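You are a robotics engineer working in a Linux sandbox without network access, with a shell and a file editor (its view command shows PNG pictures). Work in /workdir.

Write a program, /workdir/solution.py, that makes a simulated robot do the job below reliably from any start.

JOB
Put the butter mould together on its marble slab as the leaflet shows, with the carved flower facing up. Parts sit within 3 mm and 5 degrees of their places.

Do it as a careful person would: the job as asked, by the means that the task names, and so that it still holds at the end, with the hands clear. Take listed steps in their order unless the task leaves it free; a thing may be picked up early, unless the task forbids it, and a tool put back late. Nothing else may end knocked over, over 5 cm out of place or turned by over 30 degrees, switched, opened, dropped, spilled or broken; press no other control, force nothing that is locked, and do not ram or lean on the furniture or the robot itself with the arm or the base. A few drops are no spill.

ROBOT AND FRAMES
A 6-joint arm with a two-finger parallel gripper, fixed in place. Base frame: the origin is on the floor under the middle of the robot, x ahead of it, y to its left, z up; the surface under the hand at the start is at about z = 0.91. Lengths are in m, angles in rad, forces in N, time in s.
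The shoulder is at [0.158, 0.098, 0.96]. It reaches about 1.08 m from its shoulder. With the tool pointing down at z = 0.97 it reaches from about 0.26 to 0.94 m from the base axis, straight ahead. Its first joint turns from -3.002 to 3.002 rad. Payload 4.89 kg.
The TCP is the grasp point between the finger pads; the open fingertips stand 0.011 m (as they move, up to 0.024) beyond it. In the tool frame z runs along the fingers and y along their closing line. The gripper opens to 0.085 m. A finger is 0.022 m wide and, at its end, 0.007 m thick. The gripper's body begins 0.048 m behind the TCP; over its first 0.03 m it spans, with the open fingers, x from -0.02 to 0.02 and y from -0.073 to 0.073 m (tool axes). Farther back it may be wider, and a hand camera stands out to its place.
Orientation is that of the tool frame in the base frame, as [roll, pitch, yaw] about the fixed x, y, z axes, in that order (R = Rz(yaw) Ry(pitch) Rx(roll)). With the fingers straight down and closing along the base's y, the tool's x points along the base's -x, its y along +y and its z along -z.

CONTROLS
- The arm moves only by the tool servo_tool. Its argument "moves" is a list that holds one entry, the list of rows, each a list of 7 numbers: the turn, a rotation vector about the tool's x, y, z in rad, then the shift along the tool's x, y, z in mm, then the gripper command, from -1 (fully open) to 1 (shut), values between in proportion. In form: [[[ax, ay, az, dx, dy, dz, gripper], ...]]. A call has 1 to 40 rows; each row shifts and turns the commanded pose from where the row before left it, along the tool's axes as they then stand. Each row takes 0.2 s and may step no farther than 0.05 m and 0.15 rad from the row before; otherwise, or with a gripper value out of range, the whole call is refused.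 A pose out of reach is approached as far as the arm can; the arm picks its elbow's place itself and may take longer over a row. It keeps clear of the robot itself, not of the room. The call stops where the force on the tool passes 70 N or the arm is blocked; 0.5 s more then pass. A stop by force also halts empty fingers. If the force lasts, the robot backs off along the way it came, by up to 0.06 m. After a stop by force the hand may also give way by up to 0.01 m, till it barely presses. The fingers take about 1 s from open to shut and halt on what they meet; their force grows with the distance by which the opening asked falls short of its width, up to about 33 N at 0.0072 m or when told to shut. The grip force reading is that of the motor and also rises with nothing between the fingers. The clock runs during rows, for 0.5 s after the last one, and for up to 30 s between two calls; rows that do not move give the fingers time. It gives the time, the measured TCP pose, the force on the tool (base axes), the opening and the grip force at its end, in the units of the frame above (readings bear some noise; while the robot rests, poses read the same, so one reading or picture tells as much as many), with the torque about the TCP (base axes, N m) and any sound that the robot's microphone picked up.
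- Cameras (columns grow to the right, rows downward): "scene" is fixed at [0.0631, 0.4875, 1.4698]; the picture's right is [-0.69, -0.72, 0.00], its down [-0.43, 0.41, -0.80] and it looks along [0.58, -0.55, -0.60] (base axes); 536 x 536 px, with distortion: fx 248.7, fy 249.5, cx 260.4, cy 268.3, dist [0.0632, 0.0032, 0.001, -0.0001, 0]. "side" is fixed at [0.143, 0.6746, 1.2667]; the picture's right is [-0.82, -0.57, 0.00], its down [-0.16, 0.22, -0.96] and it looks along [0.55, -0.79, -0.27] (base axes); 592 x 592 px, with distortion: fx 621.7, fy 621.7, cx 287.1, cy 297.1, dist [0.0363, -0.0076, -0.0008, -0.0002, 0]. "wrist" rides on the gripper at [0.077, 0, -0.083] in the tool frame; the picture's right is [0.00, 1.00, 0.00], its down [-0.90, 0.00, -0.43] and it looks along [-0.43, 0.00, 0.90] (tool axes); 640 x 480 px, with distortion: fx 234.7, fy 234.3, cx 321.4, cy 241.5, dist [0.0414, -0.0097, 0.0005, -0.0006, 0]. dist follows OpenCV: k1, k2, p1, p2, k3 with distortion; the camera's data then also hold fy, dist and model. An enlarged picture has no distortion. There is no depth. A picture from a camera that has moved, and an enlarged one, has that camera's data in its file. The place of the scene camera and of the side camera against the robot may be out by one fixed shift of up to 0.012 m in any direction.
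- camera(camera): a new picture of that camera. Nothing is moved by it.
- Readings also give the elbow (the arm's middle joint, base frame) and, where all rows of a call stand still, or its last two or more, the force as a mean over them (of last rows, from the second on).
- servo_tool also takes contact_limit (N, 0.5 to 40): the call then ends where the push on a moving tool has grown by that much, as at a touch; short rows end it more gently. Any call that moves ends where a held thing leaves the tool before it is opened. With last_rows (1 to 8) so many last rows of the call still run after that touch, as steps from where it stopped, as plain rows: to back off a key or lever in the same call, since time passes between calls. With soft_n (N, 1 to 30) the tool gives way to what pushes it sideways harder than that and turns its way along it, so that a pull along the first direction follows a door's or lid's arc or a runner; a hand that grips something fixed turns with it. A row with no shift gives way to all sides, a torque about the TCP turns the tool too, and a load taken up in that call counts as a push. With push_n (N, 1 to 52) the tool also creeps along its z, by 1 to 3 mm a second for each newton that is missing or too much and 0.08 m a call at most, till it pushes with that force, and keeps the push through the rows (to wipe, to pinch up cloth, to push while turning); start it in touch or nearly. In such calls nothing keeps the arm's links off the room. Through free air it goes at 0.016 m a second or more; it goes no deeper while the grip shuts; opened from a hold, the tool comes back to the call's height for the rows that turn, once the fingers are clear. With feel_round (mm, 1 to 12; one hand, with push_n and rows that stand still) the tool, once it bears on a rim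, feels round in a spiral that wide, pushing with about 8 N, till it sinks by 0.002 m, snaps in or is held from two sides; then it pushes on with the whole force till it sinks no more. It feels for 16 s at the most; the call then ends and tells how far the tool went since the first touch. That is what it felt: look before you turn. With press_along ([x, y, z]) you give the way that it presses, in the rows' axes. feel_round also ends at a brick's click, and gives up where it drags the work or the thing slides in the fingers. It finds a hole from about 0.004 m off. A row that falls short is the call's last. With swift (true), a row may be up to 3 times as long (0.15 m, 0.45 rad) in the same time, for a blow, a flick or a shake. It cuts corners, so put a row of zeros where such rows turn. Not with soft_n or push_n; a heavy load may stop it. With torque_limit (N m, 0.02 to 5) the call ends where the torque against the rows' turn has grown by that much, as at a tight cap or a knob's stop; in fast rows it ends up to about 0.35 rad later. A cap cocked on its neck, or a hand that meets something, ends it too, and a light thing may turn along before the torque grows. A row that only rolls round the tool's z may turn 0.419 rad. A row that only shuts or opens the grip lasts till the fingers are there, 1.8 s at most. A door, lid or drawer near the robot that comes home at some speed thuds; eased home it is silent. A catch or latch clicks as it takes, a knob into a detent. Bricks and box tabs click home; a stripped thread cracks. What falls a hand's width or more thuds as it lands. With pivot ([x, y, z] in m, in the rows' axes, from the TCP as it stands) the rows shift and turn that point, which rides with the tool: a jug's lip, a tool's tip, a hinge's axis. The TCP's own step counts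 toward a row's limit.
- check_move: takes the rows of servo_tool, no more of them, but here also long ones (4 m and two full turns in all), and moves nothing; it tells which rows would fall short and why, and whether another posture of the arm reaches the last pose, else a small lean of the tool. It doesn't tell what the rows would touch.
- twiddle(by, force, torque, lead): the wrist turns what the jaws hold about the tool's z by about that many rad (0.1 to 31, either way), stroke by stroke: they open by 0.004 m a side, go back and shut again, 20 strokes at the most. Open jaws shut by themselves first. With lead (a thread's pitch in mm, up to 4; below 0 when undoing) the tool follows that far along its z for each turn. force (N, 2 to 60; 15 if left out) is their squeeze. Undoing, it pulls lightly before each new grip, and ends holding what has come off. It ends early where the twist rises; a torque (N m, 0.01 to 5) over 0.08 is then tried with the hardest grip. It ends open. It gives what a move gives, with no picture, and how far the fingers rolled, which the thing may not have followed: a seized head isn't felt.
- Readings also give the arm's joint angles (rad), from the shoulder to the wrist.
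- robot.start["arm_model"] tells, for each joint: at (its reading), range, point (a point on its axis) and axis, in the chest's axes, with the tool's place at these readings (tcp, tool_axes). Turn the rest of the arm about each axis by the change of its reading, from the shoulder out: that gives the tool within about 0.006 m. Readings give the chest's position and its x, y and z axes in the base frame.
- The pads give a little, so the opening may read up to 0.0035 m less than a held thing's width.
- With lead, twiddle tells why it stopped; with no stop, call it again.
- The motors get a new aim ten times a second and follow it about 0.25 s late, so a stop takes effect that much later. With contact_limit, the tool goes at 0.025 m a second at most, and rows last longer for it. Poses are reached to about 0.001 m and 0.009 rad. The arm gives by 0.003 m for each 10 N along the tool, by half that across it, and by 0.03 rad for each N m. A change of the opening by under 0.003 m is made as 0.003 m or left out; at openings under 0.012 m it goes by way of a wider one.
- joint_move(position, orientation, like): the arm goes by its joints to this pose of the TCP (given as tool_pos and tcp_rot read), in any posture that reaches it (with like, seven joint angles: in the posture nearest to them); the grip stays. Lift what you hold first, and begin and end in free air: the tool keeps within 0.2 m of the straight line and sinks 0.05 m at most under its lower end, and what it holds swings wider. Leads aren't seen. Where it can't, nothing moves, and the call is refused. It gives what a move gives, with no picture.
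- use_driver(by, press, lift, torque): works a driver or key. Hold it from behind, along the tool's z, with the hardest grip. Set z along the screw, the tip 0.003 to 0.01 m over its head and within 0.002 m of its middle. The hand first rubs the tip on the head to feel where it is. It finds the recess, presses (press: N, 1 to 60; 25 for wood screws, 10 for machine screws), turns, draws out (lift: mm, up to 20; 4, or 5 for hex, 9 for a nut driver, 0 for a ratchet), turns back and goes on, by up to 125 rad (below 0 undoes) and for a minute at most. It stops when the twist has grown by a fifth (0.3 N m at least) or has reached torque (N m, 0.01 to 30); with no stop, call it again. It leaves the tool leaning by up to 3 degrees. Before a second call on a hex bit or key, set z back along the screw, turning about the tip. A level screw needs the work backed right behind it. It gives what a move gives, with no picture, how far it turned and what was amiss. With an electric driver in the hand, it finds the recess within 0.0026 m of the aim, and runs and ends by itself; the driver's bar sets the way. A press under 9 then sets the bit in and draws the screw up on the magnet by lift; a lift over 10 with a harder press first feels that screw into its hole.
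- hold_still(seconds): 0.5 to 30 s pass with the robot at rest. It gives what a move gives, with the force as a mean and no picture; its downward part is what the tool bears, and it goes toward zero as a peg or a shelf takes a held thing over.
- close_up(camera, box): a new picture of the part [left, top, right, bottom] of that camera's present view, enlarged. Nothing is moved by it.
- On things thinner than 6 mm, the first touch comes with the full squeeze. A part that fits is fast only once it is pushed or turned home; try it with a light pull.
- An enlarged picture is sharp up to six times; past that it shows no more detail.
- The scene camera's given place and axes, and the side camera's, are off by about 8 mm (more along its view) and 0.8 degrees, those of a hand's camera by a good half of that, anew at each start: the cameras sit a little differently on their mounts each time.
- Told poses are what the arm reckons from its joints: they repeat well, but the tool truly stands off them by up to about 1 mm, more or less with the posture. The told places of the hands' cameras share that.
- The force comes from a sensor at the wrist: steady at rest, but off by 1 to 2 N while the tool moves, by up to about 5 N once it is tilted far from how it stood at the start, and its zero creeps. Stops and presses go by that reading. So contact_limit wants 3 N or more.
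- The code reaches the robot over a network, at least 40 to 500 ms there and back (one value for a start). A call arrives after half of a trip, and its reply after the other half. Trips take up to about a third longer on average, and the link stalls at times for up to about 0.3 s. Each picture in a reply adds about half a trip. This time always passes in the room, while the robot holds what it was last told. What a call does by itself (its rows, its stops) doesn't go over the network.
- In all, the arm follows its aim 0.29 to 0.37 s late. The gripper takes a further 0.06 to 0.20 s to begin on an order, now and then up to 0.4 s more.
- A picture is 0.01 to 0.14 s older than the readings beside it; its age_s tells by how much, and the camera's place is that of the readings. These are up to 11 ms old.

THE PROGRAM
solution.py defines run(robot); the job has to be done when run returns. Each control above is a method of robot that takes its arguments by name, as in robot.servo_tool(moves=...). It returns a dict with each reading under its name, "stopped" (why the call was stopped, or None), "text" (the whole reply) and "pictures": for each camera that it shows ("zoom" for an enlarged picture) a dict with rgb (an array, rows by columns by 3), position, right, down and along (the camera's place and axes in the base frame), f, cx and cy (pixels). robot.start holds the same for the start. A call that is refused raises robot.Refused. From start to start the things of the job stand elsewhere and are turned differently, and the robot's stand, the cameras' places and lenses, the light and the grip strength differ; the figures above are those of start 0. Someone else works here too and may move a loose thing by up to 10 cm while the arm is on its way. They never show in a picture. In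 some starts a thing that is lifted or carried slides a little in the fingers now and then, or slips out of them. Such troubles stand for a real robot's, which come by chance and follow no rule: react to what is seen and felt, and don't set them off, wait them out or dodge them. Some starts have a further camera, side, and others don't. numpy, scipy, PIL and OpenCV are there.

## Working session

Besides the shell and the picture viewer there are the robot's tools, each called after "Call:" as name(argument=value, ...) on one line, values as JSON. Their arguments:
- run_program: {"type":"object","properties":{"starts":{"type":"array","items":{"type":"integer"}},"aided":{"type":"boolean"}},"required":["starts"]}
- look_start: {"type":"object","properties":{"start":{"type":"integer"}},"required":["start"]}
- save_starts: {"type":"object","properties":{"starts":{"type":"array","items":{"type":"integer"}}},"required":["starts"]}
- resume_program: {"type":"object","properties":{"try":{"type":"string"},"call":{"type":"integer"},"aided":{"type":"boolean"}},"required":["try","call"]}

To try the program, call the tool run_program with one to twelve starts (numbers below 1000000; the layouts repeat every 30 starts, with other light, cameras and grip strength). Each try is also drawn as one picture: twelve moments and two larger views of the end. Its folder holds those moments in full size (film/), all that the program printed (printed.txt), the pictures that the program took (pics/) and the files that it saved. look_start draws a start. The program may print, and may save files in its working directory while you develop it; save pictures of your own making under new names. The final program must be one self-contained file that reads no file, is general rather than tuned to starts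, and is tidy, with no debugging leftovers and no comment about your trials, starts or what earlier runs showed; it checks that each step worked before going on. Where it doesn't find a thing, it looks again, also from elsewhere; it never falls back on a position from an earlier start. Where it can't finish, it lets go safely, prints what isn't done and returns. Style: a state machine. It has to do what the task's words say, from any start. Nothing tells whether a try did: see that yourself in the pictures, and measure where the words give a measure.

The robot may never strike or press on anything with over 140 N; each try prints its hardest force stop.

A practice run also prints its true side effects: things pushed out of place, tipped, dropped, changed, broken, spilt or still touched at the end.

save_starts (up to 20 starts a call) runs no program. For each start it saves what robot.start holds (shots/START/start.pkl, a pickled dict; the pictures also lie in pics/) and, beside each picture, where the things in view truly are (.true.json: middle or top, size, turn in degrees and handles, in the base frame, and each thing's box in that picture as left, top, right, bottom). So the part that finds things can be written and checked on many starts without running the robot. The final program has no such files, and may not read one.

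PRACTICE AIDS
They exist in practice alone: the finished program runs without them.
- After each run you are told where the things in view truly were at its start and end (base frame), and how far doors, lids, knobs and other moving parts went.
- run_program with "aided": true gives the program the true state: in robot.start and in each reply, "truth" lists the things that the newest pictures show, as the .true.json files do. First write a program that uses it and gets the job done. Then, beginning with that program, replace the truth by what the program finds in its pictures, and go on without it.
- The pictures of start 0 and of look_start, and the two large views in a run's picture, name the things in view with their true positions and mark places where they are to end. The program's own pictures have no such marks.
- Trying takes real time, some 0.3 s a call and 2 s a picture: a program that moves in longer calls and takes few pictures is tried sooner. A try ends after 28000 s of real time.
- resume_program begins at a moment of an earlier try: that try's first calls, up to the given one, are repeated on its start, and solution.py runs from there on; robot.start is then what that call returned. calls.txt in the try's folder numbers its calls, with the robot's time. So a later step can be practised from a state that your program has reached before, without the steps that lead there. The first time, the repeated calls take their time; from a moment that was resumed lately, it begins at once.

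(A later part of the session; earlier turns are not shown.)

```bash
cd /workdir && cat src/e_find.py
```

```text
# ---------------------------------------------------------------- finding things on the counter

CELL = 2 * MM
GRID = np.stack(np.meshgrid(np.arange(0.24, 1.1, CELL), np.arange(-0.6, 0.56, CELL), 0, indexing="ij"), -1)[:, :, 0]
UP_X, UP_Y, UP_Z = turn(-np.pi / 2 * Y), turn(-np.pi / 2 * X), np.eye(4)


def marble(rgb):
    return ramp(whiteness(rgb) / WHITE, 0.55, 0.8)


def pale(rgb):
    red, green, blue = cv2.split(rgb)
    return ramp((green - blue) / WHITE, 0.08, 0.18) * ramp(green / (red + 1), 0.7, 0.79)


def brown(rgb):
    red, green, blue = cv2.split(rgb)
    return ramp((green - blue) / WHITE, 0.06, 0.11) * ramp(green / (red + 1), 0.8, 0.75)


LOOKS = {SLAB: (marble, [UP_Z]), BLOCK: (brown, [UP_Z, UP_Y, UP_X]), COLLAR: (brown, [UP_Z]), PRESSER: (pale, [UP_Z]),
         LONG_WALL: (pale, [UP_Z, UP_Y, UP_X]), SHORT_WALL: (pale, [UP_Z, UP_Y, UP_X]), LEAFLET: (pale, [])}


def from_above(views, images, offset):
    """For each cell of the shifted grid: the sum of what the images show there, and how many show it."""
    total = count = 0
    for view, image in zip(views, images):
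        pixels = view.project(GRID + offset)
        seen = view.sample(view.free, pixels)
        total, count = total + view.sample(image, pixels) * seen, count + seen
    return total, count


def standing(shape, rotation):
    """A shape turned, with its middle over the origin and its foot at height zero."""
    T = rotation @ shift(-shape.middle)
    return shift(-apply(T, shape.skin)[:, 2].min() * Z) @ T


def candidates(shape, views, floors):
    """Rough poses at which the pictures agree on a top face of the shape's outline and colour, best first."""
    colour, rests = LOOKS[shape]
    images, found = [colour(view.rgb) for view in views], []
    for rest in (standing(shape, rotation) for rotation in rests):
        top = apply(rest, shape.points[~shape.round])[:, 2].max()
        half = int(norm(apply(rest, shape.points)[:, :2], axis=1).max() / CELL) + 5
        patch = np.mgrid[-half:half + 1, -half:half + 1, :1].reshape(3, -1).T * CELL + (top - MM) * Z
        face = (shape.distance(apply(inv(rest), patch)) < 0).reshape(2 * half + 1, -1)
        ring = ndimage.binary_dilation(face, iterations=4) & ~ndimage.binary_dilation(face)
        kernel = (face / face.sum() - ring / ring.sum()).astype(np.float32)
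        angles = np.arange(0, 180, 5)
        kernels = [cv2.warpAffine(kernel, cv2.getRotationMatrix2D((half, half), float(a), 1), kernel.shape)
                   for a in angles]
        for floor in floors:
            total, count = from_above(views, images, (floor + top) * Z)
            layer = ((total / (count + 0.3)) ** 2).astype(np.float32)
            scores = np.array([cv2.filter2D(layer, -1, k) for k in kernels])
            best = scores.max(0)
            for i, j in np.argwhere((best == ndimage.maximum_filter(best, 11)) & (best > 0.15)):
                yaw = angles[scores[:, i, j].argmax()] * DEG
                found.append((best[i, j], shift(GRID[i, j] + floor * Z) @ turn(yaw * Z) @ rest))
    return [T for _, T in sorted(found, key=lambda item: -item[0])]


class Sketch:
    """The edges round a colour in one view, sorted by direction, for trying many poses of a shape at once."""

    WAYS = 12

    def __init__(self, view, colour, others):
        self.view, self.colour = view, colour(view.rgb)
        self.depth = np.pad(9.0 * view.free[1:-1, 1:-1], 1)  # how far each pixel sees past the other things
        self.fresh = self.colour * view.free  # the colour, fainter where other things account for it
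        for shape, T in others:
            cover, camera = view.cover(shape, T), inv(T) @ view.pose
            rays = np.c_[(np.argwhere(cover)[:, ::-1] - view.centre) / view.focal, np.ones(cover.sum())]
            self.depth[cover] = np.minimum(self.depth[cover], shape.entry(camera[None, :3, 3], rays @ camera[:3, :3].T))
            if LOOKS[shape][0] is colour:
                self.fresh[cover] = 0.6 * (self.colour * view.free)[cover]
        right, down = (np.int16(cv2.Sobel(view.rgb[..., 0], -1, *order)) for order in ((1, 0), (0, 1)))
        edges = (cv2.Canny(right, down, 30, 60, L2gradient=True) * view.free > 0) & (ndimage.maximum_filter(self.colour, 5) > 0.4)
        slants = [np.abs(np.sin(np.arctan2(right, -down) - k * np.pi / self.WAYS)) for k in range(self.WAYS)]
        self.distances = np.array([cv2.distanceTransform(np.uint8(~edges | (slant > 0.3)), cv2.DIST_L2, 3).ravel()
                                   for slant in slants])

    def index(self, points):
        height, width = self.depth.shape
        pixels = np.clip(self.view.pixels(points) + 0.5, 0, [width - 1, height - 1]).astype(np.int32)
        return pixels[..., 1] * width + pixels[..., 0]

    def match(self, shape, poses, inside, reach):
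        """For each pose: how well the shape's edges and colour are met, and how much of it is in sight."""
        pick = np.linspace(0, len(shape.points) - 1, 60).astype(int)
        to_camera = inv(self.view.pose) @ poses
        axes, places = to_camera[:, :3, :3].transpose(0, 2, 1), to_camera[:, None, :3, 3]
        points, along, body = shape.points[pick] @ axes + places, shape.tangents[pick] @ axes, inside @ axes + places
        seen = np.any([(faces[pick] @ axes * points).sum(2) < 0 for faces in (shape.faces_a, shape.faces_b)], 0)
        on_edge, on_body = self.index(points), self.index(body)
        seen &= points[..., 2] < self.depth.flat[on_edge] + 3 * MM
        way = along[..., :2] * points[..., 2:] - points[..., :2] * along[..., 2:]
        way = np.round(np.arctan2(way[..., 1], way[..., 0]) / np.pi * self.WAYS).astype(int) % self.WAYS
        miss = np.maximum(self.distances[way, on_edge] - 0.7, 0) * points[..., 2] / self.view.focal[0]
        wrong = (body[..., 2] < self.depth.flat[on_body]) * np.maximum(0.5 - self.colour.flat[on_body], 0)
        return np.array([(seen / (1 + (miss / reach) ** 2)).mean(1) - wrong.mean(1), seen.mean(1)])


def coloured_space(sketches, cells, others):
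    """For each cell: how well the views agree on the colour there; -1 inside other things."""
    sums = sum(View.sample(np.float32(np.dstack([sketch.fresh, sketch.view.free])),
                           sketch.view.project(cells.reshape(len(cells), -1, 3))) for sketch in sketches)
    space = ndimage.gaussian_filter(((sums[..., 0] / (sums[..., 1] + 0.7)) ** 2).reshape(cells.shape[:3]), 0.6)
    for shape, T in others:
        near = (space > 0.02) & (norm((cells[:, :, :1] - apply(T, shape.middle)) * (1 - Z), axis=3) < norm(shape.size) / 2)
        space[near] = np.where(shape.distance(apply(inv(T), cells[near])) < -MM, -1, space[near])
    return space


def fittest(poses, scores, count):
    """Indices of the best poses, with no more than a sixth of them from one patch of the counter."""
    crowds, kept = collections.Counter(), []
    for index in np.argsort(-scores):
        patch = tuple(poses[index, :2, 3] // 0.1)
        crowds[patch] += 1
        if crowds[patch] < count / 6 and len(kept) < count:
            kept.append(index)
    return kept


def tumbled(shape, views, others):
    """Rough poses, tilted any way, that fit the colour and the edges in the pictures, best first: a random search."""
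    random, step = np.random.default_rng(0), 2 * CELL
    cells = GRID[::2, ::2, None] + (COUNTER + np.arange(0, 0.16, step))[:, None] * Z
    sketches = [Sketch(view, LOOKS[shape][0], others) for view in views]
    space = coloured_space(sketches, cells, others)
    lattice = np.mgrid[-14:15, -14:15, -14:15].reshape(3, -1).T * 7 * MM
    depth = shape.distance(lattice + shape.middle)
    inside, around = (random.choice(lattice[mask], 120) for mask in (depth < -MM, np.abs(depth - 9 * MM) < 4 * MM))

    def score(poses, reach):
        points = np.vstack([inside, around]) @ poses[:, :3, :3].transpose(0, 2, 1) + poses[:, None, :3, 3]
        values = ndimage.map_coordinates(space, np.moveaxis((points - cells[0, 0, 0]) / step, 2, 0), order=0)
        met, seen = sum(sketch.match(shape, poses @ shift(-shape.middle), inside[:20] + shape.middle, reach)
                        for sketch in sketches)
        return values[:, :120].mean(1) - np.maximum(values[:, 120:], 0).mean(1) + 3 * met / (seen + 1)

    def stack(places, turns):
        poses = np.tile(np.eye(4), (len(places), 1, 1))
        poses[:, :3, :3], poses[:, :3, 3] = turns.as_matrix(), places
        return poses

    chances = np.maximum(space - ndimage.uniform_filter(np.maximum(space, 0), 9), 1e-9).ravel().astype(float) ** 2
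    turns = Rotation.from_quat(random.normal(size=(16000, 4)))
    places = random.choice(cells.reshape(-1, 3), len(turns), p=chances / chances.sum())
    poses = stack(places - turns.apply(random.choice(inside, len(turns))), turns)
    for count, size in zip(np.geomspace(2500, 100, 10), np.geomspace(1, 0.15, 10)):
        scores = score(poses, size * 8 * MM)
        kept = fittest(poses, scores, count)
        poses, scores = poses[kept], scores[kept]
        for _ in range(8):
            steps = random.normal(0, size, (2, len(poses), 3)) * (random.random((2, len(poses), 3)) < 0.6)
            moved = poses @ stack(6 * MM * steps[0], Rotation.from_rotvec(0.25 * steps[1]))
            trials = score(moved, size * 8 * MM)
            poses[trials > scores], scores = moved[trials > scores], np.maximum(trials, scores)
    found = []
    for T in poses[np.argsort(-scores)] @ shift(-shape.middle):
        if all(shape.distance(apply(inv(other) @ T, shape.skin[::9])).max() > 5 * MM for other in found):
            found.append(T)
            yield T


LOOKALIKES = {LONG_WALL: [about(0.033 * Z, np.pi * axis) for axis in (X, Y, Z)],
              SHORT_WALL: [about(0.033 * Z, np.pi / 2 * Y)]}
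ROUGH, FINE = [0.01] * 3 + [0.15] * 3, [MM] * 3 + [0.01] * 3


def identify(shape, guess, views, others, reach):
    """Like fit, but also tries poses that look much alike, and sets a nearly level pose level."""
    def best_of(fits):
        return max(fits, key=lambda f: f.evidence - 70 * (shape is LONG_WALL and f.pose[2, 2] < -0.7))

    best = fit(shape, guess, views, ROUGH, reach, others)
    if best.share < 0.85:
        middle = apply(best.pose, shape.middle)
        jolts = [np.eye(4), shift(6 * MM * Z), shift(-6 * MM * Z), *(about(middle, 0.15 * axis) for axis in (X, -X, Y, -Y))]
        best = best_of([best] + [fit(shape, jolt @ best.pose, views, ROUGH, 5 * MM, others) for jolt in jolts])
    best = best_of([best] + [fit(shape, best.pose @ T, views, ROUGH, 5 * MM, others) for T in LOOKALIKES.get(shape, [])])
    tilt = np.cross(best.pose[:3, :3] @ up_axis(best.pose), Z)
    if norm(tilt) > 14 * DEG:
        return best
    level = about(apply(best.pose, shape.middle), tilt) @ best.pose
    level = fit(shape, level, views, ROUGH[:3] + [1e-4, 1e-4, 0.1], 2 * MM + 0.02 * norm(tilt), others)
    return level if norm(tilt) < 3 * DEG or level.evidence > 0.95 * best.evidence else best


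def flower_sign(T, views):
    """Above zero where the block's upper face shows the flower's dark petals, below zero where it is plain."""
    ring = np.array([[np.cos(a), np.sin(a), 0] for a in np.arange(8) * np.pi / 4])
    sign = 0
    for view in views:
        if apply(inv(T), view.pose[:3, 3])[2] > 0.06:
            petals, wood = (np.median(view.sample(view.rgb, view.project(apply(T, (radius * ring + 18 * Z) * MM)))[..., 0])
                            for radius in (10.5, 17))
            sign += 0.72 - petals / wood
    return sign


def up_axis(T):
    """A thing's own axis that points up."""
    axis = np.abs(T[2, :3]).argmax()
    return np.eye(3)[axis] * np.sign(T[2, axis])


def gap(shape, T, other, place):
    """The distance between two shapes; below zero they overlap."""
    between = inv(place) @ T
    if norm(apply(between, shape.middle) - other.middle) > (norm(shape.size) + norm(other.size)) / 2 + 0.03:
        return 0.03
    return min(other.distance(apply(between, shape.skin)).min(), shape.distance(apply(inv(between), other.skin)).min())


def search(shape, views, count, others, hints=(), doubts=(), thorough=False):
    """Fits for up to so many things of a shape that stand clear of those already found.

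    Hints are poses worth trying, doubts are points where a closer look showed nothing. A thorough search also finds
    what has fallen: things that lie on others or lean against them.
    """
    def clear(T, things=others):
        return all(other.distance(apply(inv(place) @ T, core(shape))).min() > 0 for other, place in things)

    def rank(seen):
        return -seen.evidence * 0.5 ** sum(norm(apply(seen.pose, shape.middle) - point) < 0.03 for point in doubts)

    floors = COUNTER + np.array([0, 10, 20, 30, 45, 62, 82] if thorough else [0, 10]) * MM
    guesses = itertools.islice(filter(clear, candidates(shape, views, floors)), 8 * count)
    fits = [fit(shape, T, views, ROUGH, 8 * MM, others) for T in guesses]
    fits += [fit(shape, T, views, FINE, 2 * MM, others) for T in hints]
    if thorough:
        guesses = itertools.islice(filter(clear, tumbled(shape, views, others)), 20)
        fits += [fit(shape, T, views, ROUGH, reach, others) for T in guesses for reach in (2 * MM, 6 * MM)]
    found = []
    for best in sorted(fits, key=rank):
        if best.share > (0.45 if thorough or shape is SLAB else 0.68) and best.evidence > 30 and len(found) < count:
            if clear(best.pose, [*others, *((shape, seen.pose) for seen in found)]):
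                found.append(identify(shape, best.pose, views, others, 4 * MM))
    return found


def core(shape):
    """Points a little inside a shape's edges."""
    return shape.points - 4 * MM * (shape.faces_a + shape.faces_b)


def find_leaflet(views):
    """The pose at which the pictures agree on the print of a sheet that leans away from the robot."""
    lean, scores = turn(29.5 * DEG * Y), []
    prints = [np.clip(green - cv2.GaussianBlur(green, (0, 0), 4), -12, 12) for green in (v.rgb[..., 1] for v in views)]
    for length in np.arange(0.035, 0.27, 0.035):
        total, squares = (from_above(views, images, COUNTER * Z + length * lean[:3, 2])[0]
                          for images in (prints, np.square(prints)))
        scores.append(ndimage.uniform_filter(total ** 2 - squares, (1, 150)))
    return shift(GRID.reshape(-1, 3)[np.median(scores, 0).argmax()] + COUNTER * Z) @ lean


def counter_wood(rgb):
    red, green, blue = cv2.split(rgb / WHITE)
    return (green < 0.85 * red) & (green - blue < 0.085) & (green < 0.5)


def counter_is_near(views):
    """Whether the counter's edge lies within the swing of the shoulder."""
    wood, count = from_above(views, [np.float32(counter_wood(view.rgb)) for view in views], COUNTER * Z)
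    strip = (GRID[..., 0] < 0.3) & (np.abs(GRID[..., 1]) < 0.3) & (count > 0.5)
    return not strip.any() or np.mean(wood[strip] > 0.5) > 0.3


class Ground:
    """A map of the counter: where it is bare, where boards lie on it, and where tall things stand."""

    TOP = COUNTER + 0.23

    def __init__(self, views, things, leaflet):
        kinds = []
        for view in views:
            red, green, blue = cv2.split(view.rgb / WHITE)
            unknown = ~ndimage.binary_dilation(np.any([view.cover(*thing) for thing in things], 0), iterations=4)
            board, wood = (blue > 1.15 * red + 0.01) & (green < 0.55), counter_wood(view.rgb)
            other = self.closed(self.opened(unknown & ~board & ~wood & (green > 0.13), 3) & (view.free > 0), 33)
            kinds.append(np.float32([unknown & wood & ~other, unknown & board, other, ~other, other]))
        wood, board, foot, low, other = (from_above(views, images, (COUNTER + level) * Z)[0]
                                         for images, level in zip(zip(*kinds), (0, 0, 0, 0.06, 0.06)))
        board = self.closed(self.opened(board > np.maximum(wood, 0.5), 5), 21)
        self.bare = self.opened(self.closed(wood > 0.5, 5) & ~board, 5)
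        self.level = COUNTER + BOARD * ndimage.binary_dilation(board, iterations=2)
        self.leaflet = leaflet
        ahead, aside, _ = np.moveaxis(GRID - self.leaflet[:3, 3], 2, 0)
        tall = (foot > 2 * wood + 0.5) & (other > 2 * low) & ~board & np.maximum.accumulate(self.bare, 0)
        tall = self.opened(self.closed(tall, 7) & ((ahead < -0.045) | (np.abs(aside) > 0.165)), 21)
        self.room = (ndimage.distance_transform_edt(~tall) - ndimage.distance_transform_edt(tall)) * CELL - 10 * MM

    @staticmethod
    def closed(mask, size):
        return ndimage.minimum_filter(ndimage.maximum_filter(mask, size), size)

    @staticmethod
    def opened(mask, size):
        return ndimage.maximum_filter(ndimage.minimum_filter(mask, size), size)

    @staticmethod
    def cells(points):
        index = np.round((points[:, :2] - GRID[0, 0, :2]) / CELL).astype(int)
        return tuple(np.clip(index, 0, np.array(GRID.shape[:2]) - 1).T)

    def height(self, points):
        return points[:, 2] - self.level[self.cells(points)]

    def distance(self, points):
        """How far points are from the tall things."""
        gaps = np.c_[self.room[self.cells(points)], points[:, 2] - self.TOP]
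        upright = norm(np.maximum(gaps, 0), axis=1) + np.minimum(gaps.max(1), 0)
        return np.minimum(upright, LEAFLET.distance(apply(inv(self.leaflet), points)))
```

```bash
cd /workdir && cat src/f_plan.py; cat src/x_debug.py src/x_stage.py; cat mk.sh ed.py
```

```text
# ---------------------------------------------------------------- grips and ways

Grip = collections.namedtuple("Grip", "tool width opening")
Place = collections.namedtuple("Place", "name shape pose entry home drop", defaults=[7 * MM, 0])
HALF_TURN = turn(np.pi * Z)
KNOB = 74 * Z  # the middle of the presser's knob, in mm
RELEASE = 7 * MM  # how much the fingers open to let go
HANDY = np.array([0.55, 0.05, COUNTER])  # the middle of the area that the arm reaches best

# The leaflet's order. Poses are in the slab's frame. Entry is the height over its place at which a part meets the
# others, home the height below which no rim can stop it, and drop the height at which the fingers have to let go.
PLACES = [Place("flower block", BLOCK, np.eye(4), 8 * MM, 4 * MM)]
PLACES += [Place("long wall", LONG_WALL, side @ shift([0, 32 * MM, -GROOVE * MM]), (18 + GROOVE) * MM)
           for side in (np.eye(4), HALF_TURN)]
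PLACES += [Place("short wall", SHORT_WALL, side @ shift([55 * MM, 0, -GROOVE * MM]) @ turn(np.pi / 2 * Z), 66 * MM)
           for side in (np.eye(4), HALF_TURN)]
PLACES += [Place("collar", COLLAR, shift((50 - GROOVE) * MM * Z), 16 * MM, 14 * MM, 12 * MM),
           Place("presser", PRESSER, shift(18 * MM * Z), (48 - GROOVE) * MM, 20 * MM)]


class Part:
    """A thing on the counter, with the place in the mould that it has been seen to fill."""

    def __init__(self, shape, T):
        self.shape, self.pose, self.place = shape, T, None
        self.moves = 0  # how often it has been put aside

    def __iter__(self):
        return iter((self.shape, self.pose))

    @property
    def middle(self):
        return apply(self.pose, self.shape.middle)

    @property
    def up(self):
        return up_axis(self.pose)


def make_grip(tip, closing, approach, width, spare):
    """A grip in a part's frame, from the point between the fingertips (mm, like width and spare)."""
    tcp = np.asarray(tip) * MM - approach * fingertip(width * MM)
    tool = pose(tcp, np.transpose([np.cross(closing, approach), closing, approach]))
    return Grip(tool, width * MM, min(width + spare, 85) * MM)


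def upright_grips(shape, pitches=(0, 15, -15, 30, -30)):
    """Grips from above, the better ones first."""
    spots, width, spares = {
        BLOCK: ([(x, 0, 5) for x in (0, 15, -15, 28, -28)], 50, (16, 9)),
        LONG_WALL: ([(x, 0, 55.5) for x in (20, 0, 32, -20, -32)], 12, (16, 8)),
        SHORT_WALL: ([(0, 0, 44), (0, 0, 50)], 10, (16, 7)),
        COLLAR: ([(0, 45, 6), (0, -45, 6)], 12, (16, 8)),
        PRESSER: ([(0, 0, 62)], 35, (20,))}[shape]
    if shape is LONG_WALL and max(pitches) > 30:
        spots += [(56, 0, 55.5), (-56, 0, 55.5)]
    for pitch, spot, spare in itertools.product(np.array(pitches) * DEG, spots, spares):
        tip = spot + 11 * abs(np.sin(pitch)) * Z
        grip = make_grip(tip, -Y, -np.cos(pitch) * Z - np.sin(pitch) * X, width, spare)
        yield grip
        yield grip._replace(tool=about(shape.middle * Z, np.pi * Z) @ grip.tool)


def turning_grips(shape, up, then, slants=(45, 35, 55)):
    """Slanted grips that hold a part both with one axis up and, after a quarter turn, with another."""
    body = shape.high[:2].max(0), shape.low[:2].min(0)
    middle, half = (body[0] + body[1]) / 2 / MM, (body[0] - body[1]) / 2 / MM
    closing = np.cross(up, then)
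    width = round(2 * abs(half @ closing))
    for depth, inset, slant, spare, sign in itertools.product(
            (28, 20, 15, 12.5, 9.7, 7.7), (45, 25, 13), np.array(slants) * DEG, (18, 9), (1, -1)):
        approach = -np.cos(slant) * up - np.sin(slant) * then
        tip = middle + up * (abs(half @ up) - depth + 11 * np.sin(slant)) + then * (abs(half @ then) - inset)
        if shape is PRESSER and depth < 10 and inset < 20:
            yield make_grip(KNOB + depth * approach, sign * closing, approach, 35, spare)
        elif shape is not PRESSER and depth < 2 * abs(half @ up) - 2 and inset < abs(half @ then) and width < 76:
            yield make_grip(tip, sign * closing, approach, width, spare)


def next_up(part):
    """The axes that may point up after the next quarter turn of a part that has to be set upright."""
    if part.shape is SHORT_WALL:
        return [Z, -Z]
    return [Z] if part.up[0] or part.shape is PRESSER else [X, -X]


class Planner:
    """Chooses poses and ways that the arm reaches and that keep clear of everything known."""

    LIFT = 0.08

    def __init__(self, arm):
        self.arm, self.ground, self.things = arm, None, []
        self.avoid = []  # tool poses at which the hand met something unseen

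    def others(self, thing):
        return [other for other in self.things if other is not thing]

    def reach(self, tool, care=1.0):
        return self.arm.kinematics.solve(tool, self.arm.joints, care)

    def shuns(self, tool):
        return any(norm((tool - T)[:2, 3]) < 0.02 and apart(tool, T)[1] < 0.2 for T in self.avoid)

    def margin(self, shape, T, skip=None, room=4 * MM):
        """Above 1 where a shape has all the room that it should have, below 0 where it collides."""
        points = apply(T, shape.skin)
        margins = [self.ground.height(points).min() / (room / 2), self.ground.distance(points).min() / (15 * MM)]
        return min(margins + [gap(shape, T, *thing) / room for thing in self.others(skip)])

    def tool_margin(self, tool, opening, skip=None, room=4 * MM, care=1.0):
        """The margin of the hand and of the arm behind it."""
        joints = self.reach(tool, care)
        if joints is None:
            return -np.inf
        _, axes, points = self.arm.kinematics.forward(joints)
        corners = [*points[2:5], points[5] - 0.1 * axes[5], points[5]]
        links = np.concatenate([np.linspace(a, b, 6) for a, b in zip(corners, corners[1:])])
        free = [self.ground.distance(links), self.ground.height(links)]
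        free += [shape.distance(apply(inv(T), links)) for shape, T in self.others(skip)]
        return min((np.min(free) - 0.05) / (15 * MM), self.margin(gripper(round(opening / MM)), tool, skip, room))

    def lifts(self, tool):
        """Two tool poses on the way up from a grip; the upper lies nearer to the base where the arm needs that."""
        tops = [shift(self.LIFT * Z - pull * outward(tool[:3, 3])) @ tool for pull in (0, 0.015, 0.03, 0.05)]
        return shift(0.025 * Z) @ tool, next((top for top in tops if self.reach(top) is not None), tops[0])

    def grip_margin(self, part, grip, T, opening, enough):
        """The margin of a grip on a part at a pose, and on the way down to it."""
        tool = T @ grip.tool
        margin = self.tool_margin(tool, grip.width, part)
        if margin <= enough or self.shuns(tool):
            return -np.inf
        low, top = self.lifts(tool)
        for stop in (tool, low, top):
            margin = min(margin, self.tool_margin(stop, opening, part))
            if margin <= enough:
                return margin
        if norm((top - low)[:2, 3]) > MM:
            margin = min(margin, *(self.margin(part.shape, blend(low, top, share) @ inv(grip.tool), part)
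                                   for share in (0.3, 0.6, 1)))
        return margin

    def choose(self, part, options, least=0.3):
        """Of grips, each with some goals: the first pair that leaves room at both ends, else the roomiest, or None."""
        best, choice = least, None
        for grip, goals in options:
            if gap(gripper(round(grip.width / MM)), grip.tool, part.shape, np.eye(4)) < -0.8 * MM:
                continue
            taking = self.grip_margin(part, grip, part.pose, grip.opening, best)
            for goal in goals if taking > best else ():
                margin = min(taking, self.grip_margin(part, grip, goal, grip.width + RELEASE, best))
                if margin > best:
                    best, choice = margin, (grip, goal)
                if best >= min(taking, 1):
                    break
            if best >= 1:
                break
        return choice

    def put_aside(self, part):
        """A grip and a pose on a free spot: turned towards upright where that can be done, else as the part lies."""
        goals = self.resting_poses(part, part.up)
        if part.up[2] == 1:
            return self.choose(part, ((grip, goals) for grip in upright_grips(part.shape, (0, 15, -15, 30, -30, 45, -45, 60, -60))))
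        ways = [zip(turning_grips(part.shape, part.up, up), itertools.repeat(self.resting_poses(part, up)))
                for up in next_up(part)]
        shifts = ((grip, goals) for side in (X, -X, Y, -Y, Z, -Z) if not side @ part.up
                  for grip in turning_grips(part.shape, part.up, side, (0, 20)))
        return self.choose(part, itertools.chain(*zip(*ways)), 0.5) or self.choose(part, shifts)

    def free_spots(self, part):
        """Roomy spots of bare counter well within reach."""
        room = ndimage.distance_transform_edt(self.ground.bare)[::10, ::10] * CELL
        spots = GRID[::10, ::10].reshape(-1, 3) + COUNTER * Z
        clear = np.min([shape.distance(apply(inv(T), spots)) for shape, T in self.others(part)], 0)
        room = np.min([room.ravel() + 0.02, clear, self.ground.distance(spots) - 0.02], 0)
        costs = norm(spots - part.middle, axis=1) + 4 * np.maximum(norm(spots - HANDY, axis=1) - 0.15, 0)
        costs += 40 * np.maximum(0.11 - room, 0)
        chosen = []
        for index in np.argsort(costs):
            if len(chosen) < 3 and room[index] > 0.07 and all(norm(spots[index] - spot) > 0.1 for spot in chosen):
                chosen.append(spots[index])
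        return chosen

    def resting_poses(self, part, up):
        """Poses on free spots with an axis of the part pointing up, those that need the least turning first."""
        rest = standing(part.shape, pose(axes=Rotation.align_vectors([Z], [up])[0].as_matrix()))
        turned = sorted((turn(yaw * DEG * Z) @ rest for yaw in range(0, 360, 45)), key=lambda T: apart(T, part.pose)[1])
        poses = [shift(spot) @ T for spot in self.free_spots(part) for T in turned]
        return [T for T in poses if self.margin(part.shape, shift(5 * MM * Z) @ T, part) >= 1]

    def way(self, goal, load=None, held=None):
        """Corners of the lowest and shortest way to a tool pose that is free; else of the least cramped."""
        start, best, choice = self.arm.aim, np.inf, None
        ways = [[goal]]
        for lift, pull in sorted(itertools.product((0, 0.04, 0.08, 0.14, 0.2), (0, 0.08, 0.18)), key=sum):
            level = max(start[2, 3], goal[2, 3]) + lift
            ways.append([shift((level - T[2, 3]) * Z - pull * outward(T[:3, 3]) * (norm(T[:2, 3]) > 0.55)) @ T
                         for T in (start, goal)] + [goal])
        for corners in ways:
            path = self.arm.path(corners, 0.03)
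            cramp = 0 if path else np.inf
            for tool in itertools.takewhile(lambda _: cramp < best, path or []):
                margin = self.tool_margin(tool, self.arm.width, load, 12 * MM, 0.6)
                if load:
                    margin = min(margin, self.margin(load.shape, tool @ held, load, 12 * MM))
                cramp += max(0.8 - margin, 0) ** 2
            if cramp < best - 0.05:
                best, choice = cramp, corners
            if best < 0.05:
                break
        if choice is None:
            raise Trouble("no way leads there")
        return choice


def outward(point):
    return np.r_[point[:2] / norm(point[:2]), 0]


def leaning(place, yaw, lean):
    """A tool pose that points down, or leans away from the base."""
    return shift(place) @ turn(lean * DEG * np.cross(outward(np.asarray(place)), Z)) @ turn(yaw * DEG * Z) @ DOWN

import pickle,time,sys
np.set_printoptions(precision=2,suppress=True,linewidth=200)
NAME={id(v):k for k,v in list(globals().items()) if isinstance(v,Shape)}
LOG=open('log.txt','w')
def log(*a): print(*a,file=LOG,flush=True)
def six(T):
    s=to_six(T); return np.r_[s[:3]/MM,s[3:]/DEG]
def draw(view,items):
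    img=np.clip(view.rgb,0,255).astype(np.uint8)
    for shape,T in items:
        ok=~shape.hides(shape.points+1e-4*(shape.faces_a+shape.faces_b),apply(inv(T),view.pose[:3,3]))
        for u in view.project(apply(T,shape.points[ok])):
            if np.abs(u).max()<5000: cv2.circle(img,tuple(np.round(u*16).astype(int)),10,(0,255,0),-1,cv2.LINE_AA,4)
    return img
class Spy:
    def __init__(s,robot): s.r=robot;s.n=0;s.job=None;s.state='';s.pics=[]
    def __getattr__(s,n):
        f=getattr(s.r,n)
        if n in('start','Refused'): return f
        def g(**k):
            o=f(**k);s.n+=1;j=s.job
            if n in('camera','close_up'):
                s.pics.append(dict(n=s.n,state=s.state,pic=list(o['pictures'].values())[0],width=j.arm.width,tool=j.arm.pose,truth=o.get('truth')))
            elif 'out of reach' in o['text']: log('    #%d REACH'%s.n,o['tool_pos'],o['joint angles'],o['text'][o['text'].find('out of reach'):][:200].split('\n')[0])
            elif s.state in VERBOSE or o['stopped']:
                P=pose(o['tool_pos'],Rotation.from_euler('xyz',o['tcp_rot']).as_matrix());e='';F=np.array(o.get('mean force',o['wrist_force']));M=np.array(o['wrist_torque'])
                if j.held is not None and getattr(j,'seat',None) is not None and s.state not in('take',):
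                    e=six(inv(j.seat)@P@j.held);F=j.seat[:3,:3].T@F;M=j.seat[:3,:3].T@M
                if s.state=='take' and j.held is None: e=six(inv(j.part.pose@j.grip.tool)@P)
                log('    #%d t%.0f'%(s.n,o['t']),len(k.get('moves',[[]])[0]),{a:b for a,b in k.items() if a not in('moves','press_along')} or '',e,'F',F.round(1),'M',M,'w%.1f'%(o['width']/MM),(o['stopped'] or '')[:60])
                if 'feel_round' in k: log('      ',o['text'][o['text'].find('the tool went'):][:200].replace('\n',' | '))
            return o
        return g
VERBOSE=('insert','take','set_down','recover')
_fit=fit
def fit(shape,guess,views,spread,reach=6*MM,others=(),frame=None):
    f=_fit(shape,guess,views,spread,reach,others,frame)
    if SPY.state not in('survey','inspect'):
        log('    fit #%d'%SPY.n,NAME[id(shape)],'%.2f'%f.share,six(inv(guess)@f.pose))
        cv2.imwrite('fit_%03d_%s.jpg'%(SPY.n,NAME[id(shape)]),np.hstack([draw(v,[(shape,f.pose)]) for v in views])[...,::-1])
        FITS.append((SPY.n,NAME[id(shape)],guess,spread,reach,[(NAME[id(s)],T) for s,T in others],frame,f.pose))
    return f
FITS=[];PLANS=[]
_settle=settle
def settle(view,shape,held,pads):
    h=_settle(view,shape,held,pads)
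    if h is not held: log('    SLID',six(inv(held)@h))
    return h
def wrap(name):
    f=getattr(Job,name)
    def g(self):
        SPY.state=name;log('%s #%d t%.0f'%(name,SPY.n,self.arm.reply['t']),NAME[id(self.part.shape)] if self.part and name!='choose' else '')
        if name=='plan': PLANS.append(dict(n=SPY.n,things=[(NAME[id(t.shape)],t.pose,next((k for k,p in enumerate(PLACES) if p is t.place),None)) for t in self.planner.things],part=self.planner.things.index(self.part),joints=self.arm.joints,aim=self.arm.aim,ground=self.planner.ground.__dict__))
        try: r=f(self)
        except Trouble as e: log('  TROUBLE',e);raise
        if name=='plan': log('   grip',six(self.grip.tool@inv(DOWN)),'%.0f'%(self.grip.opening/MM),'->',self.place.name if self.place else six(self.goal))
        if name=='inspect': log('   pose',self.part.middle/MM,self.part.up,'tilt %.1f'%(np.arccos(min(1,np.abs(self.part.pose[2,:3]).max()))/DEG))
        if name=='survey': log('   found',[(NAME[id(t.shape)],(t.middle/MM).round().tolist(),t.up.tolist()) for t in self.planner.things if not t.place])
        if name=='check' and self.goal is not None: log('   result',six(inv(self.slab.pose@self.goal)@self.part.pose),bool(self.part.place))
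        return r
    g.__name__=name;setattr(Job,name,g)
_identify=identify
def identify(shape,guess,views,others,reach):
    f=_identify(shape,guess,views,others,reach)
    if SPY.state=='inspect':
        log('    identify %.2f'%f.share,six(inv(guess)@f.pose))
        cv2.imwrite('fit_%03d_%s.jpg'%(SPY.n,NAME[id(shape)]),np.hstack([draw(v,[(shape,f.pose)]) for v in views])[...,::-1])
    return f
for _n in 'survey choose inspect plan take carry line_up insert release check recover finish set_down let_go press_home'.split():
    if hasattr(Job,_n): wrap(_n)
def run(robot):
    global SPY
    SPY=Spy(robot);job=Job(SPY);SPY.job=job
    try: job.run()
    finally:
        m=job.eye.mount
        pickle.dump(dict(pics=SPY.pics,fits=FITS,plans=PLANS,start={k:v for k,v in robot.start.items() if k!='pictures'},mount=(m.told,m.error,m.white)),open('data.pkl','wb'))
        print('troubles',job.troubles,'cpu %.0f'%time.process_time())

import os,re
START=int(re.findall(r'start(\d+)',os.getcwd())[-1]) if re.findall(r'start(\d+)',os.getcwd()) else 0
# place index -> (kind, dx, dy, yaw)
STAGES={
 58:{0:('mould',12,14,15),6:('lie',0,0,0)},
 59:{1:('mould',5,-16,12),6:('lie',1,0,0)},
 44:{3:('mould',0,-28,0),5:('mould',10,14,8)},
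 46:{4:('mould',6,-22,25),6:('mould',8,12,14)},
 47:{2:('mould',-8,-9,6),5:('mould',-22,-5,-12)},
 48:{4:('mould',-5,-35,80),6:('lie',0,0,0)},
}.get(START,{})
_line_up=Job.line_up
def line_up(self):
    k=next(k for k,p in enumerate(PLACES) if p is self.place)
    k=min(k for k,p in enumerate(PLACES) if p.shape is self.place.shape and True)+sum(p.shape is self.part.shape and p.place is not None for p in self.parts)
    if k not in STAGES: return _line_up(self)
    kind,dx,dy,yaw=STAGES.pop(k);arm=self.arm;log('STAGE',k,kind,dx,dy,yaw)
    if kind=='mould':
        seat=self.slab.pose@self.goal
        if self.part.shape is SHORT_WALL and (seat[:3,1]@(seat[:3,3]-self.slab.middle))<0: dy=-dy
        T=seat@shift([dx*MM,dy*MM,0])@turn(yaw*DEG*Z)
        arm.slide(shift((self.place.entry+.03)*Z)@T@inv(self.held),.01)
        arm.slide(T@inv(self.held),.002,contact_limit=3)
    else:
        opts=[shift(.06*Z)@T@turn(s*(65 if dx else 55)*DEG*(Y if dx else X)) for T in self.planner.resting_poses(self.part,Z) for s in(1,-1)]
        T=next(T for T in opts if all(self.planner.tool_margin(shift(h*Z)@T@inv(self.held),.06,self.part)>.5 for h in(-.03,.05)))
        self.travel(T@inv(self.held));arm.slide(shift(-.05*Z)@arm.aim,.002,contact_limit=3)
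    arm.set_fingers(min(self.grip.width+(.05 if kind=='lie' else .012),.085),5);self.held=None;self.lift()
    raise Trouble('staged')
Job.line_up=line_up
#!/bin/bash
cd /workdir; cat src/[a-g]_*.py $@ > solution.py; python3 -c "import ast;ast.parse(open('/workdir/solution.py').read())" && wc -l solution.py
import re
def sub(f,a,b):
    f='/workdir/src/'+f;s=open(f).read();assert s.count(a)==1,(f,s.count(a),a);open(f,'w').write(s.replace(a,b))
def between(f,a,b,new):
    f='/workdir/src/'+f;s=open(f).read();i=s.index(a);j=s.index(b,i+1) if b else len(s);open(f,'w').write(s[:i]+new+s[j:])
```

```bash
cd /workdir && for f in dev.py rd.py t40.py t31.py t42.py cases.py summ.py brief.sh; do echo "=== $f"; cat $f; done; ls runs | tail -40
```

```text
=== dev.py
import pickle,glob,time,sys
for _f in('a_base','b_shapes','c_arm','d_vision','e_find'):
    try: _src=open(f'/workdir/src/{_f}.py').read()
    except FileNotFoundError: continue
    exec(compile(_src,_f,'exec'))
np.set_printoptions(precision=2,suppress=True,linewidth=200)
def draw(view,items,scale=1):
    img=cv2.resize(np.clip(view.rgb,0,255).astype(np.uint8),None,fx=scale,fy=scale,interpolation=cv2.INTER_CUBIC)
    for shape,T in items:
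        ok=~shape.hides(shape.points+1e-4*(shape.faces_a+shape.faces_b),apply(inv(T),view.pose[:3,3]))
        for u in view.project(apply(T,shape.points[ok])):
            if np.abs(u).max()<5000: cv2.circle(img,tuple(np.round(((u+.5)*scale-.5)*16).astype(int)),8,(0,255,0),-1,cv2.LINE_AA,4)
    cs,_=cv2.findContours(cv2.resize(view.free,None,fx=scale,fy=scale),cv2.RETR_LIST,cv2.CHAIN_APPROX_NONE);cv2.drawContours(img,cs,-1,(255,0,255),1)
    return img
def save(name,ims,cols=3):
    ims=list(ims)
    while len(ims)%cols: ims.append(ims[0]*0)
    cv2.imwrite(f'/workdir/v/{name}.png',np.vstack([np.hstack(ims[k:k+cols]) for k in range(0,len(ims),cols)])[...,::-1])
def load(d):
    sh=pickle.load(open(d+'/shots.pkl','rb'))
    M=from_six(np.mean([to_six(inv(s['tool'])@camera_pose(s['pic'])) for s in sh],0))
    m=Mount(M);truth={}
    for s in sh:
        for t in s['truth']: truth[(t['name'],tuple(t['centre']))]=t
    return m,sh,list(truth.values())
SETS=sorted(glob.glob('/workdir/runs/00[78]_start*'))
NAMES={'marble slab':SLAB,'carved flower block':BLOCK,'long mould wall':LONG_WALL,'short mould wall':SHORT_WALL,'mould collar':COLLAR,'butter presser':PRESSER}
def truth_poses(t):
    """candidate poses for a truth item"""
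    s=NAMES[t['name']];out=[]
    yaw=t['yaw']*DEG+(np.pi/2 if s is SHORT_WALL else 0)
    if t['tilt']>45: Rs=[turn(yaw*Z)@turn(k*np.pi/2*X) for k in(1,-1)]+[turn((yaw+np.pi)*Z)@turn(k*np.pi/2*X) for k in(1,-1)]
    else: Rs=[turn(yaw*Z)]
    return s,[shift(t['centre'])@R@shift(-s.middle) for R in Rs]
def getset(d):
    m,sh,truth=load(d); m.error=pickle.load(open(d+'/X.pkl','rb'))
    m.balance([View(s['pic'],m,s['width']) for s in sh if s['name']=='survey'])
    return m,[View(s['pic'],m,s['width']) for s in sh if s['name']=='survey'],[t for t in truth if t['name'] in NAMES]

def match(shape,T,truth):
    c=apply(T,shape.middle)
    ts=[t for t in truth if NAMES[t['name']] is shape]
    if not ts: return None
    t=min(ts,key=lambda t:norm(c-t['centre']))
    yaw=t['yaw']*DEG+(np.pi/2 if shape is SHORT_WALL else 0)
    dy=(np.degrees(np.arctan2(T[1,0],T[0,0])-yaw)+90)%180-90
    return (c-t['centre'])/MM,dy,np.degrees(np.arccos(T[2,2])),t['tilt']
LABEL={v:k for k,v in NAMES.items()}
for _f in('f_plan','g_job'): exec(compile(open(f'/workdir/src/{_f}.py').read(),_f,'exec'))
DATA=sorted(glob.glob('/workdir/runs/01[01]_start*'),key=lambda d:int(d.split('start')[1]))
def getdata(d):
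    D=pickle.load(open(d+'/data.pkl','rb'));m=Mount(D['mount'][0]);m.error,m.white=D['mount'][1:]
    D['m']=m;D['things']=[(globals()[n],T) for n,T in D['things']];D['truth']=[t for t in D['truth'] if t['name'] in NAMES]
    D['view']=lambda k:View(D['shots'][k]['pic'],m,D['shots'][k]['width'])
    return D
def full_err(shape,T,truth):
    c=apply(T,shape.middle);t=min([t for t in truth if NAMES[t['name']] is shape],key=lambda t:norm(c-t['centre']))
    yaw=t['yaw']*DEG+(np.pi/2 if shape is SHORT_WALL else np.pi);per=360 if shape is LONG_WALL else 180
    return (c-t['centre'])/MM,(np.degrees(np.arctan2(T[1,0],T[0,0])-yaw)+per/2)%per-per/2,np.degrees(np.arccos(abs(T[2,2]) if shape is SHORT_WALL else T[2,2]))-t['tilt']
=== rd.py
from dev import *
import json
def rundata(d):
    D=pickle.load(open(d+'/data.pkl','rb'));m=Mount(D['mount'][0]);m.error,m.white=D['mount'][1:]
    D['m']=m;D['view']=lambda p:View(p['pic'],m,p['width'])
    D['survey']=[D['view'](p) for p in D['pics'] if p['state']=='survey' and 'dist' in p['pic']][:8]
    D['at']=lambda n:D['view'](next(p for p in D['pics'] if p['n']==n))
    return D
def true_things(s):
    out={}
    for f in glob.glob(f'/workdir/shots/{s%30}/pics/*.true.json')+glob.glob(f'/workdir/shots/{s%30+30}/pics/*.true.json'):
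        for t in json.load(open(f))['things']: out[(t['name'],tuple(np.round(t['centre'],2)))]=t
    return list(out.values())
def find_all(views):
    things=[(SLAB,T) for T in search(SLAB,views,1,[])]
    for shape,c in ((COLLAR,1),(BLOCK,1),(PRESSER,1),(LONG_WALL,2),(SHORT_WALL,2)):
        things+=[(shape,T) for T in search(shape,views,c,things)]
    return things
def map_image(views,g,things,truth,level=COUNTER):
    tot=0;cnt=0
    for v in views:
        px=v.project(GRID+level*Z);seen=v.sample(v.free,px)
        tot=tot+v.sample(v.rgb,px)*seen[...,None];cnt=cnt+seen
    img=np.clip(tot/(cnt[...,None]+1e-3)*1.3,0,255).astype(np.uint8)
    img=cv2.resize(img,None,fx=2,fy=2)
    def cont(mask,col):
        cs,_=cv2.findContours(cv2.resize(mask.astype(np.uint8),None,fx=2,fy=2,interpolation=0),cv2.RETR_LIST,cv2.CHAIN_APPROX_NONE);cv2.drawContours(img,cs,-1,col,1)
    cont(g.room==0,(255,0,0));cont(g.level>COUNTER,(0,128,255));cont(g.bare,(255,255,0))
    P=lambda p:tuple(int(v) for v in ((p[:2]-GRID[0,0,:2])/CELL*2)[::-1])
    for s,T in things:
        for p in apply(T,s.points): cv2.circle(img,P(p),0,(0,255,0))
    for t in truth:
        if t['name'] in NAMES: continue
        R=turn(t['yaw']*DEG*Z)[:3,:3];c=np.array(t['centre']);h=np.array(t['size'])/2
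        cv2.polylines(img,[np.array([P(c+R@(h*k)) for k in([1,1,0],[1,-1,0],[-1,-1,0],[-1,1,0])])],True,(255,0,255),1)
    return img[::-1,::-1].copy()
class FakeRobot:
    def __init__(s,start): s.start=start
def planner_at(D,k):
    P=D["plans"][k];arm=Arm(FakeRobot(D["start"]));arm.kinematics.spare_shoulder(counter_is_near(D["survey"]));arm.joints=P['joints'];arm.aim=P['aim'];pl=Planner(arm)
    g=Ground.__new__(Ground);g.__dict__.update(P['ground']);pl.ground=g
    for n,T,i in P['things']:
        t=Part(globals()[n],T);t.place=None if i is None else PLACES[i];pl.things.append(t)
    return pl,pl.things[P['part']]
def why(pl,tool,opening,part):
    j=pl.reach(tool)
    if j is None: return 'reach'
    _,axes,points=pl.arm.kinematics.forward(j);corners=[*points[2:5],points[5]-.1*axes[5],points[5]]
    links=np.concatenate([np.linspace(a,b,6) for a,b in zip(corners,corners[1:])])
    G=gripper(round(opening/MM));p=apply(tool,G.skin)
    return 'q6 %.2f links tall %.0f hand tall %.0f floor %.0f things %s'%(j[5],pl.ground.distance(links).min()/MM-50,pl.ground.distance(p).min()/MM,pl.ground.height(p).min()/MM,[round(gap(G,tool,*t)/MM) for t in pl.others(part)])
=== t40.py
from cases import *
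C=pickle.load(open('cases.pkl','rb'))
MID={28:[566,-239,1019],29:[566,-239,1019],30:[566,-239,1019],37:[380,348,930],38:[380,348,930],39:[380,348,930],15:[536,-324,959],16:[536,-324,959],17:[536,-324,959],7:[660,-240,940],8:[660,-240,940],9:[660,-240,940]}
for k in range(int(sys.argv[1]),len(C),2):
    c=C[k];shape,views,others=load_case(c);t=time.time()
    slab=next(T for s,T in others if s is SLAB)
    hints=[slab@p.pose for p in PLACES if p.shape is shape]
    F=search(shape,views,1,others);mode='q'
    if not F: F=search(shape,views,1,others,hints,(),True);mode='T'
    true=np.array(MID[k])*MM if k in MID else apply(c['truth'],shape.middle)
    if F:
        f=fit(shape,F[0],views,ROUGH,2*MM,others);e=norm(apply(f.pose,shape.middle)-true)/MM
        print('%d%s:%.0f%s'%(k,mode,f.evidence,'' if e<8 else '@%.0f!'%e),end=' ',flush=True)
    else: print('%d:none'%k,end=' ')
print('%.0fs'%(time.time()-t))
=== t31.py
from rd import *
import sys
def events(pat):
    for d in sorted(glob.glob(pat)):
        if not glob.glob(d+'/data.pkl'): continue
        D=rundata(d)
        for P in D['plans']:
            ps=[p for p in D['pics'] if p['state']=='inspect' and P['n']-5<=p['n']<=P['n']][-2:]
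            if len(ps)<2: continue
            things=[(globals()[n],T) for n,T,i in P['things']]
            shape,T=things.pop(P['part'])
            yield d.split('/')[-1],P['n'],shape,T,things,[D['view'](p) for p in ps]
def tilt(T): return np.degrees(np.arccos(min(1,np.abs(T[2,:3]).max())))
def low(shape,T): return (apply(T,shape.skin)[:,2].min()-COUNTER)/MM
if __name__=='__main__':
  for d,n,shape,T,others,views in itertools.chain(events('runs/01[89]_start*'),events('runs/02[1-9]_start*')):
    if not .5<tilt(T)<14: continue
    a=fit(shape,T,views,ROUGH,2*MM,others)
    t=np.cross(T[:3,:3]@up_axis(T),Z);level=about(apply(T,shape.middle),t/norm(t)*np.arcsin(norm(t)))@T
    b=fit(shape,level,views,ROUGH[:3]+[1e-4,1e-4,.1],5*MM,others)
    print(d,n,LABEL[shape][:12],up_axis(T),'tilt %.1f low %.1f sh %.2f ev %.0f | level low %.1f sh %.2f ev %.0f'%(tilt(a.pose),low(shape,a.pose),a.share,a.evidence,low(shape,b.pose),b.share,b.evidence))
=== t42.py
from t31 import *
out=collections.defaultdict(list)
for d,n,shape,T,others,views in itertools.chain(events('runs/019_start*'),events('runs/02[1-9]_start*')):
    a=fit(shape,T,views,ROUGH,2*MM,others);out[LABEL[shape]].append((round(a.evidence),round(a.share,2),d[:3]+'/'+d[9:],n))
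for k,v in out.items(): print(k,len(v),*['%d/%.2f(%s#%d)'%x for x in sorted(v)[:7]],'minshare',sorted(float(x[1]) for x in v)[:6])
=== cases.py
from rd import *
from t_t import surveys
import re,os
def build():
    C=[]
    for d in sorted(glob.glob('runs/01[789]_start*')+glob.glob('runs/02[1-9]_start*')):
        if not os.path.exists(d+'/data.pkl'): continue
        L=open(d+'/log.txt').read()
        if 'slipped' not in L and 'STAGE' not in L: continue
        D=rundata(d);marks=[]
        n=0
        for l in L.split('\n'):
            m=re.match(r'[a-z_]+ #(\d+)',l)
            if m: n=int(m[1])
            if 'slipped' in l or 'STAGE' in l: marks.append(n)
        for n in marks:
            before=[P for P in D['plans'] if P['n']<=n][-1];name=before['things'][before['part']][0]
            after=[P for P in D['plans'] if P['n']>n and P['things'][P['part']][0]==name]
            truth=after[0]['things'][after[0]['part']][1] if after else None
            end=after[0]['n'] if after else 1e9
            for S in [S for S in surveys(D) if n<S[0]['n']<end][:3]:
                others=[(a,T) for k,(a,T,i) in enumerate(before['things']) if k!=before['part']]
                C.append(dict(d=d[5:],n=S[0]['n'],name=name,truth=truth,others=others,leaflet=before['ground'].get('leaflet'),room=before['ground']['room'],pics=S,mount=D['mount']))
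    pickle.dump(C,open('cases.pkl','wb'));return C
def load_case(c):
    m=Mount(c['mount'][0]);m.error,m.white=c['mount'][1:]
    o=[(globals()[a],T) for a,T in c['others']]
    if c['leaflet'] is not None: o=[(LEAFLET,c['leaflet'])]+o
    return globals()[c['name']],[View(p['pic'],m,p['width']) for p in c['pics']],o
if __name__=='__main__':
    for k,c in enumerate(build()):
        T=c['truth'];print(k,c['d'],c['n'],c['name'],None if T is None else ((apply(T,globals()[c['name']].middle)/MM).round(),T[2,:3].round(2)))
=== summ.py
import sys,glob,re
for d in sorted(glob.glob(f'/workdir/runs/{sys.argv[1]}_start*'),key=lambda d:int(d.split('start')[1])):
    if sys.argv[2:] and d.split('start')[1] not in sys.argv[2:]: continue
    L=open(d+'/log.txt').read().split('\n');out=[];st=''
    for k,l in enumerate(L):
        if l and not l.startswith(' '):
            st=l.split()
            if st[0]=='insert':
                n=0;last=''
                for m in L[k+1:]:
                    if not m.startswith(' '): break
                    n+='contact_limit' in m and 'stopped' in m;last=m
                h=(re.findall(r'\[([^\]]*)\]',last) or ['0 0 99'])[0].split()[2]
                out.append(f"{st[-1][:2]}({n},{float(h):.0f})")
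            if st[0]=='set_down': out.append('down')
        if 'SLID' in l: out.append('slid%.0f'%float(l.split('[')[1].split()[4]))
        if 'TROUBLE' in l: out.append(f'!{st[0]}{st[1]}:{l[10:45]}')
    print(d.split('_')[-1],' '.join(out),st[2] if len(st)>2 else '')
=== brief.sh
#!/bin/bash
# brief.sh RUN_DIR FROM_PATTERN [lines]
sed -n "/$2/,\$p" runs/$1/log.txt | grep -v "^    #.*  F\|^    #.*} \[\|^recover\|^choose\|^release\|^    fit\|^carry\|^insert\|^    #[0-9]* t[0-9]* [0-9]*  \[" | sed 's/(.SLAB.[^)]*),\? \?//; s/\.0\([],]\)/\1/g' | cut -c1-200 | head -${3:-60}
016_start5
017_start10
017_start11
017_start12
017_start2
017_start3
017_start6
017_start8
017_start9
018_start13
018_start15
018_start16
018_start17
018_start18
018_start19
018_start21
018_start6
019_start20
019_start21
019_start22
019_start23
019_start24
019_start25
019_start26
019_start27
020_start22
021_start28
021_start29
021_start30
021_start32
021_start33
021_start34
021_start35
021_start37
022_start44
022_start46
022_start47
022_start48
022_start58
022_start59
```

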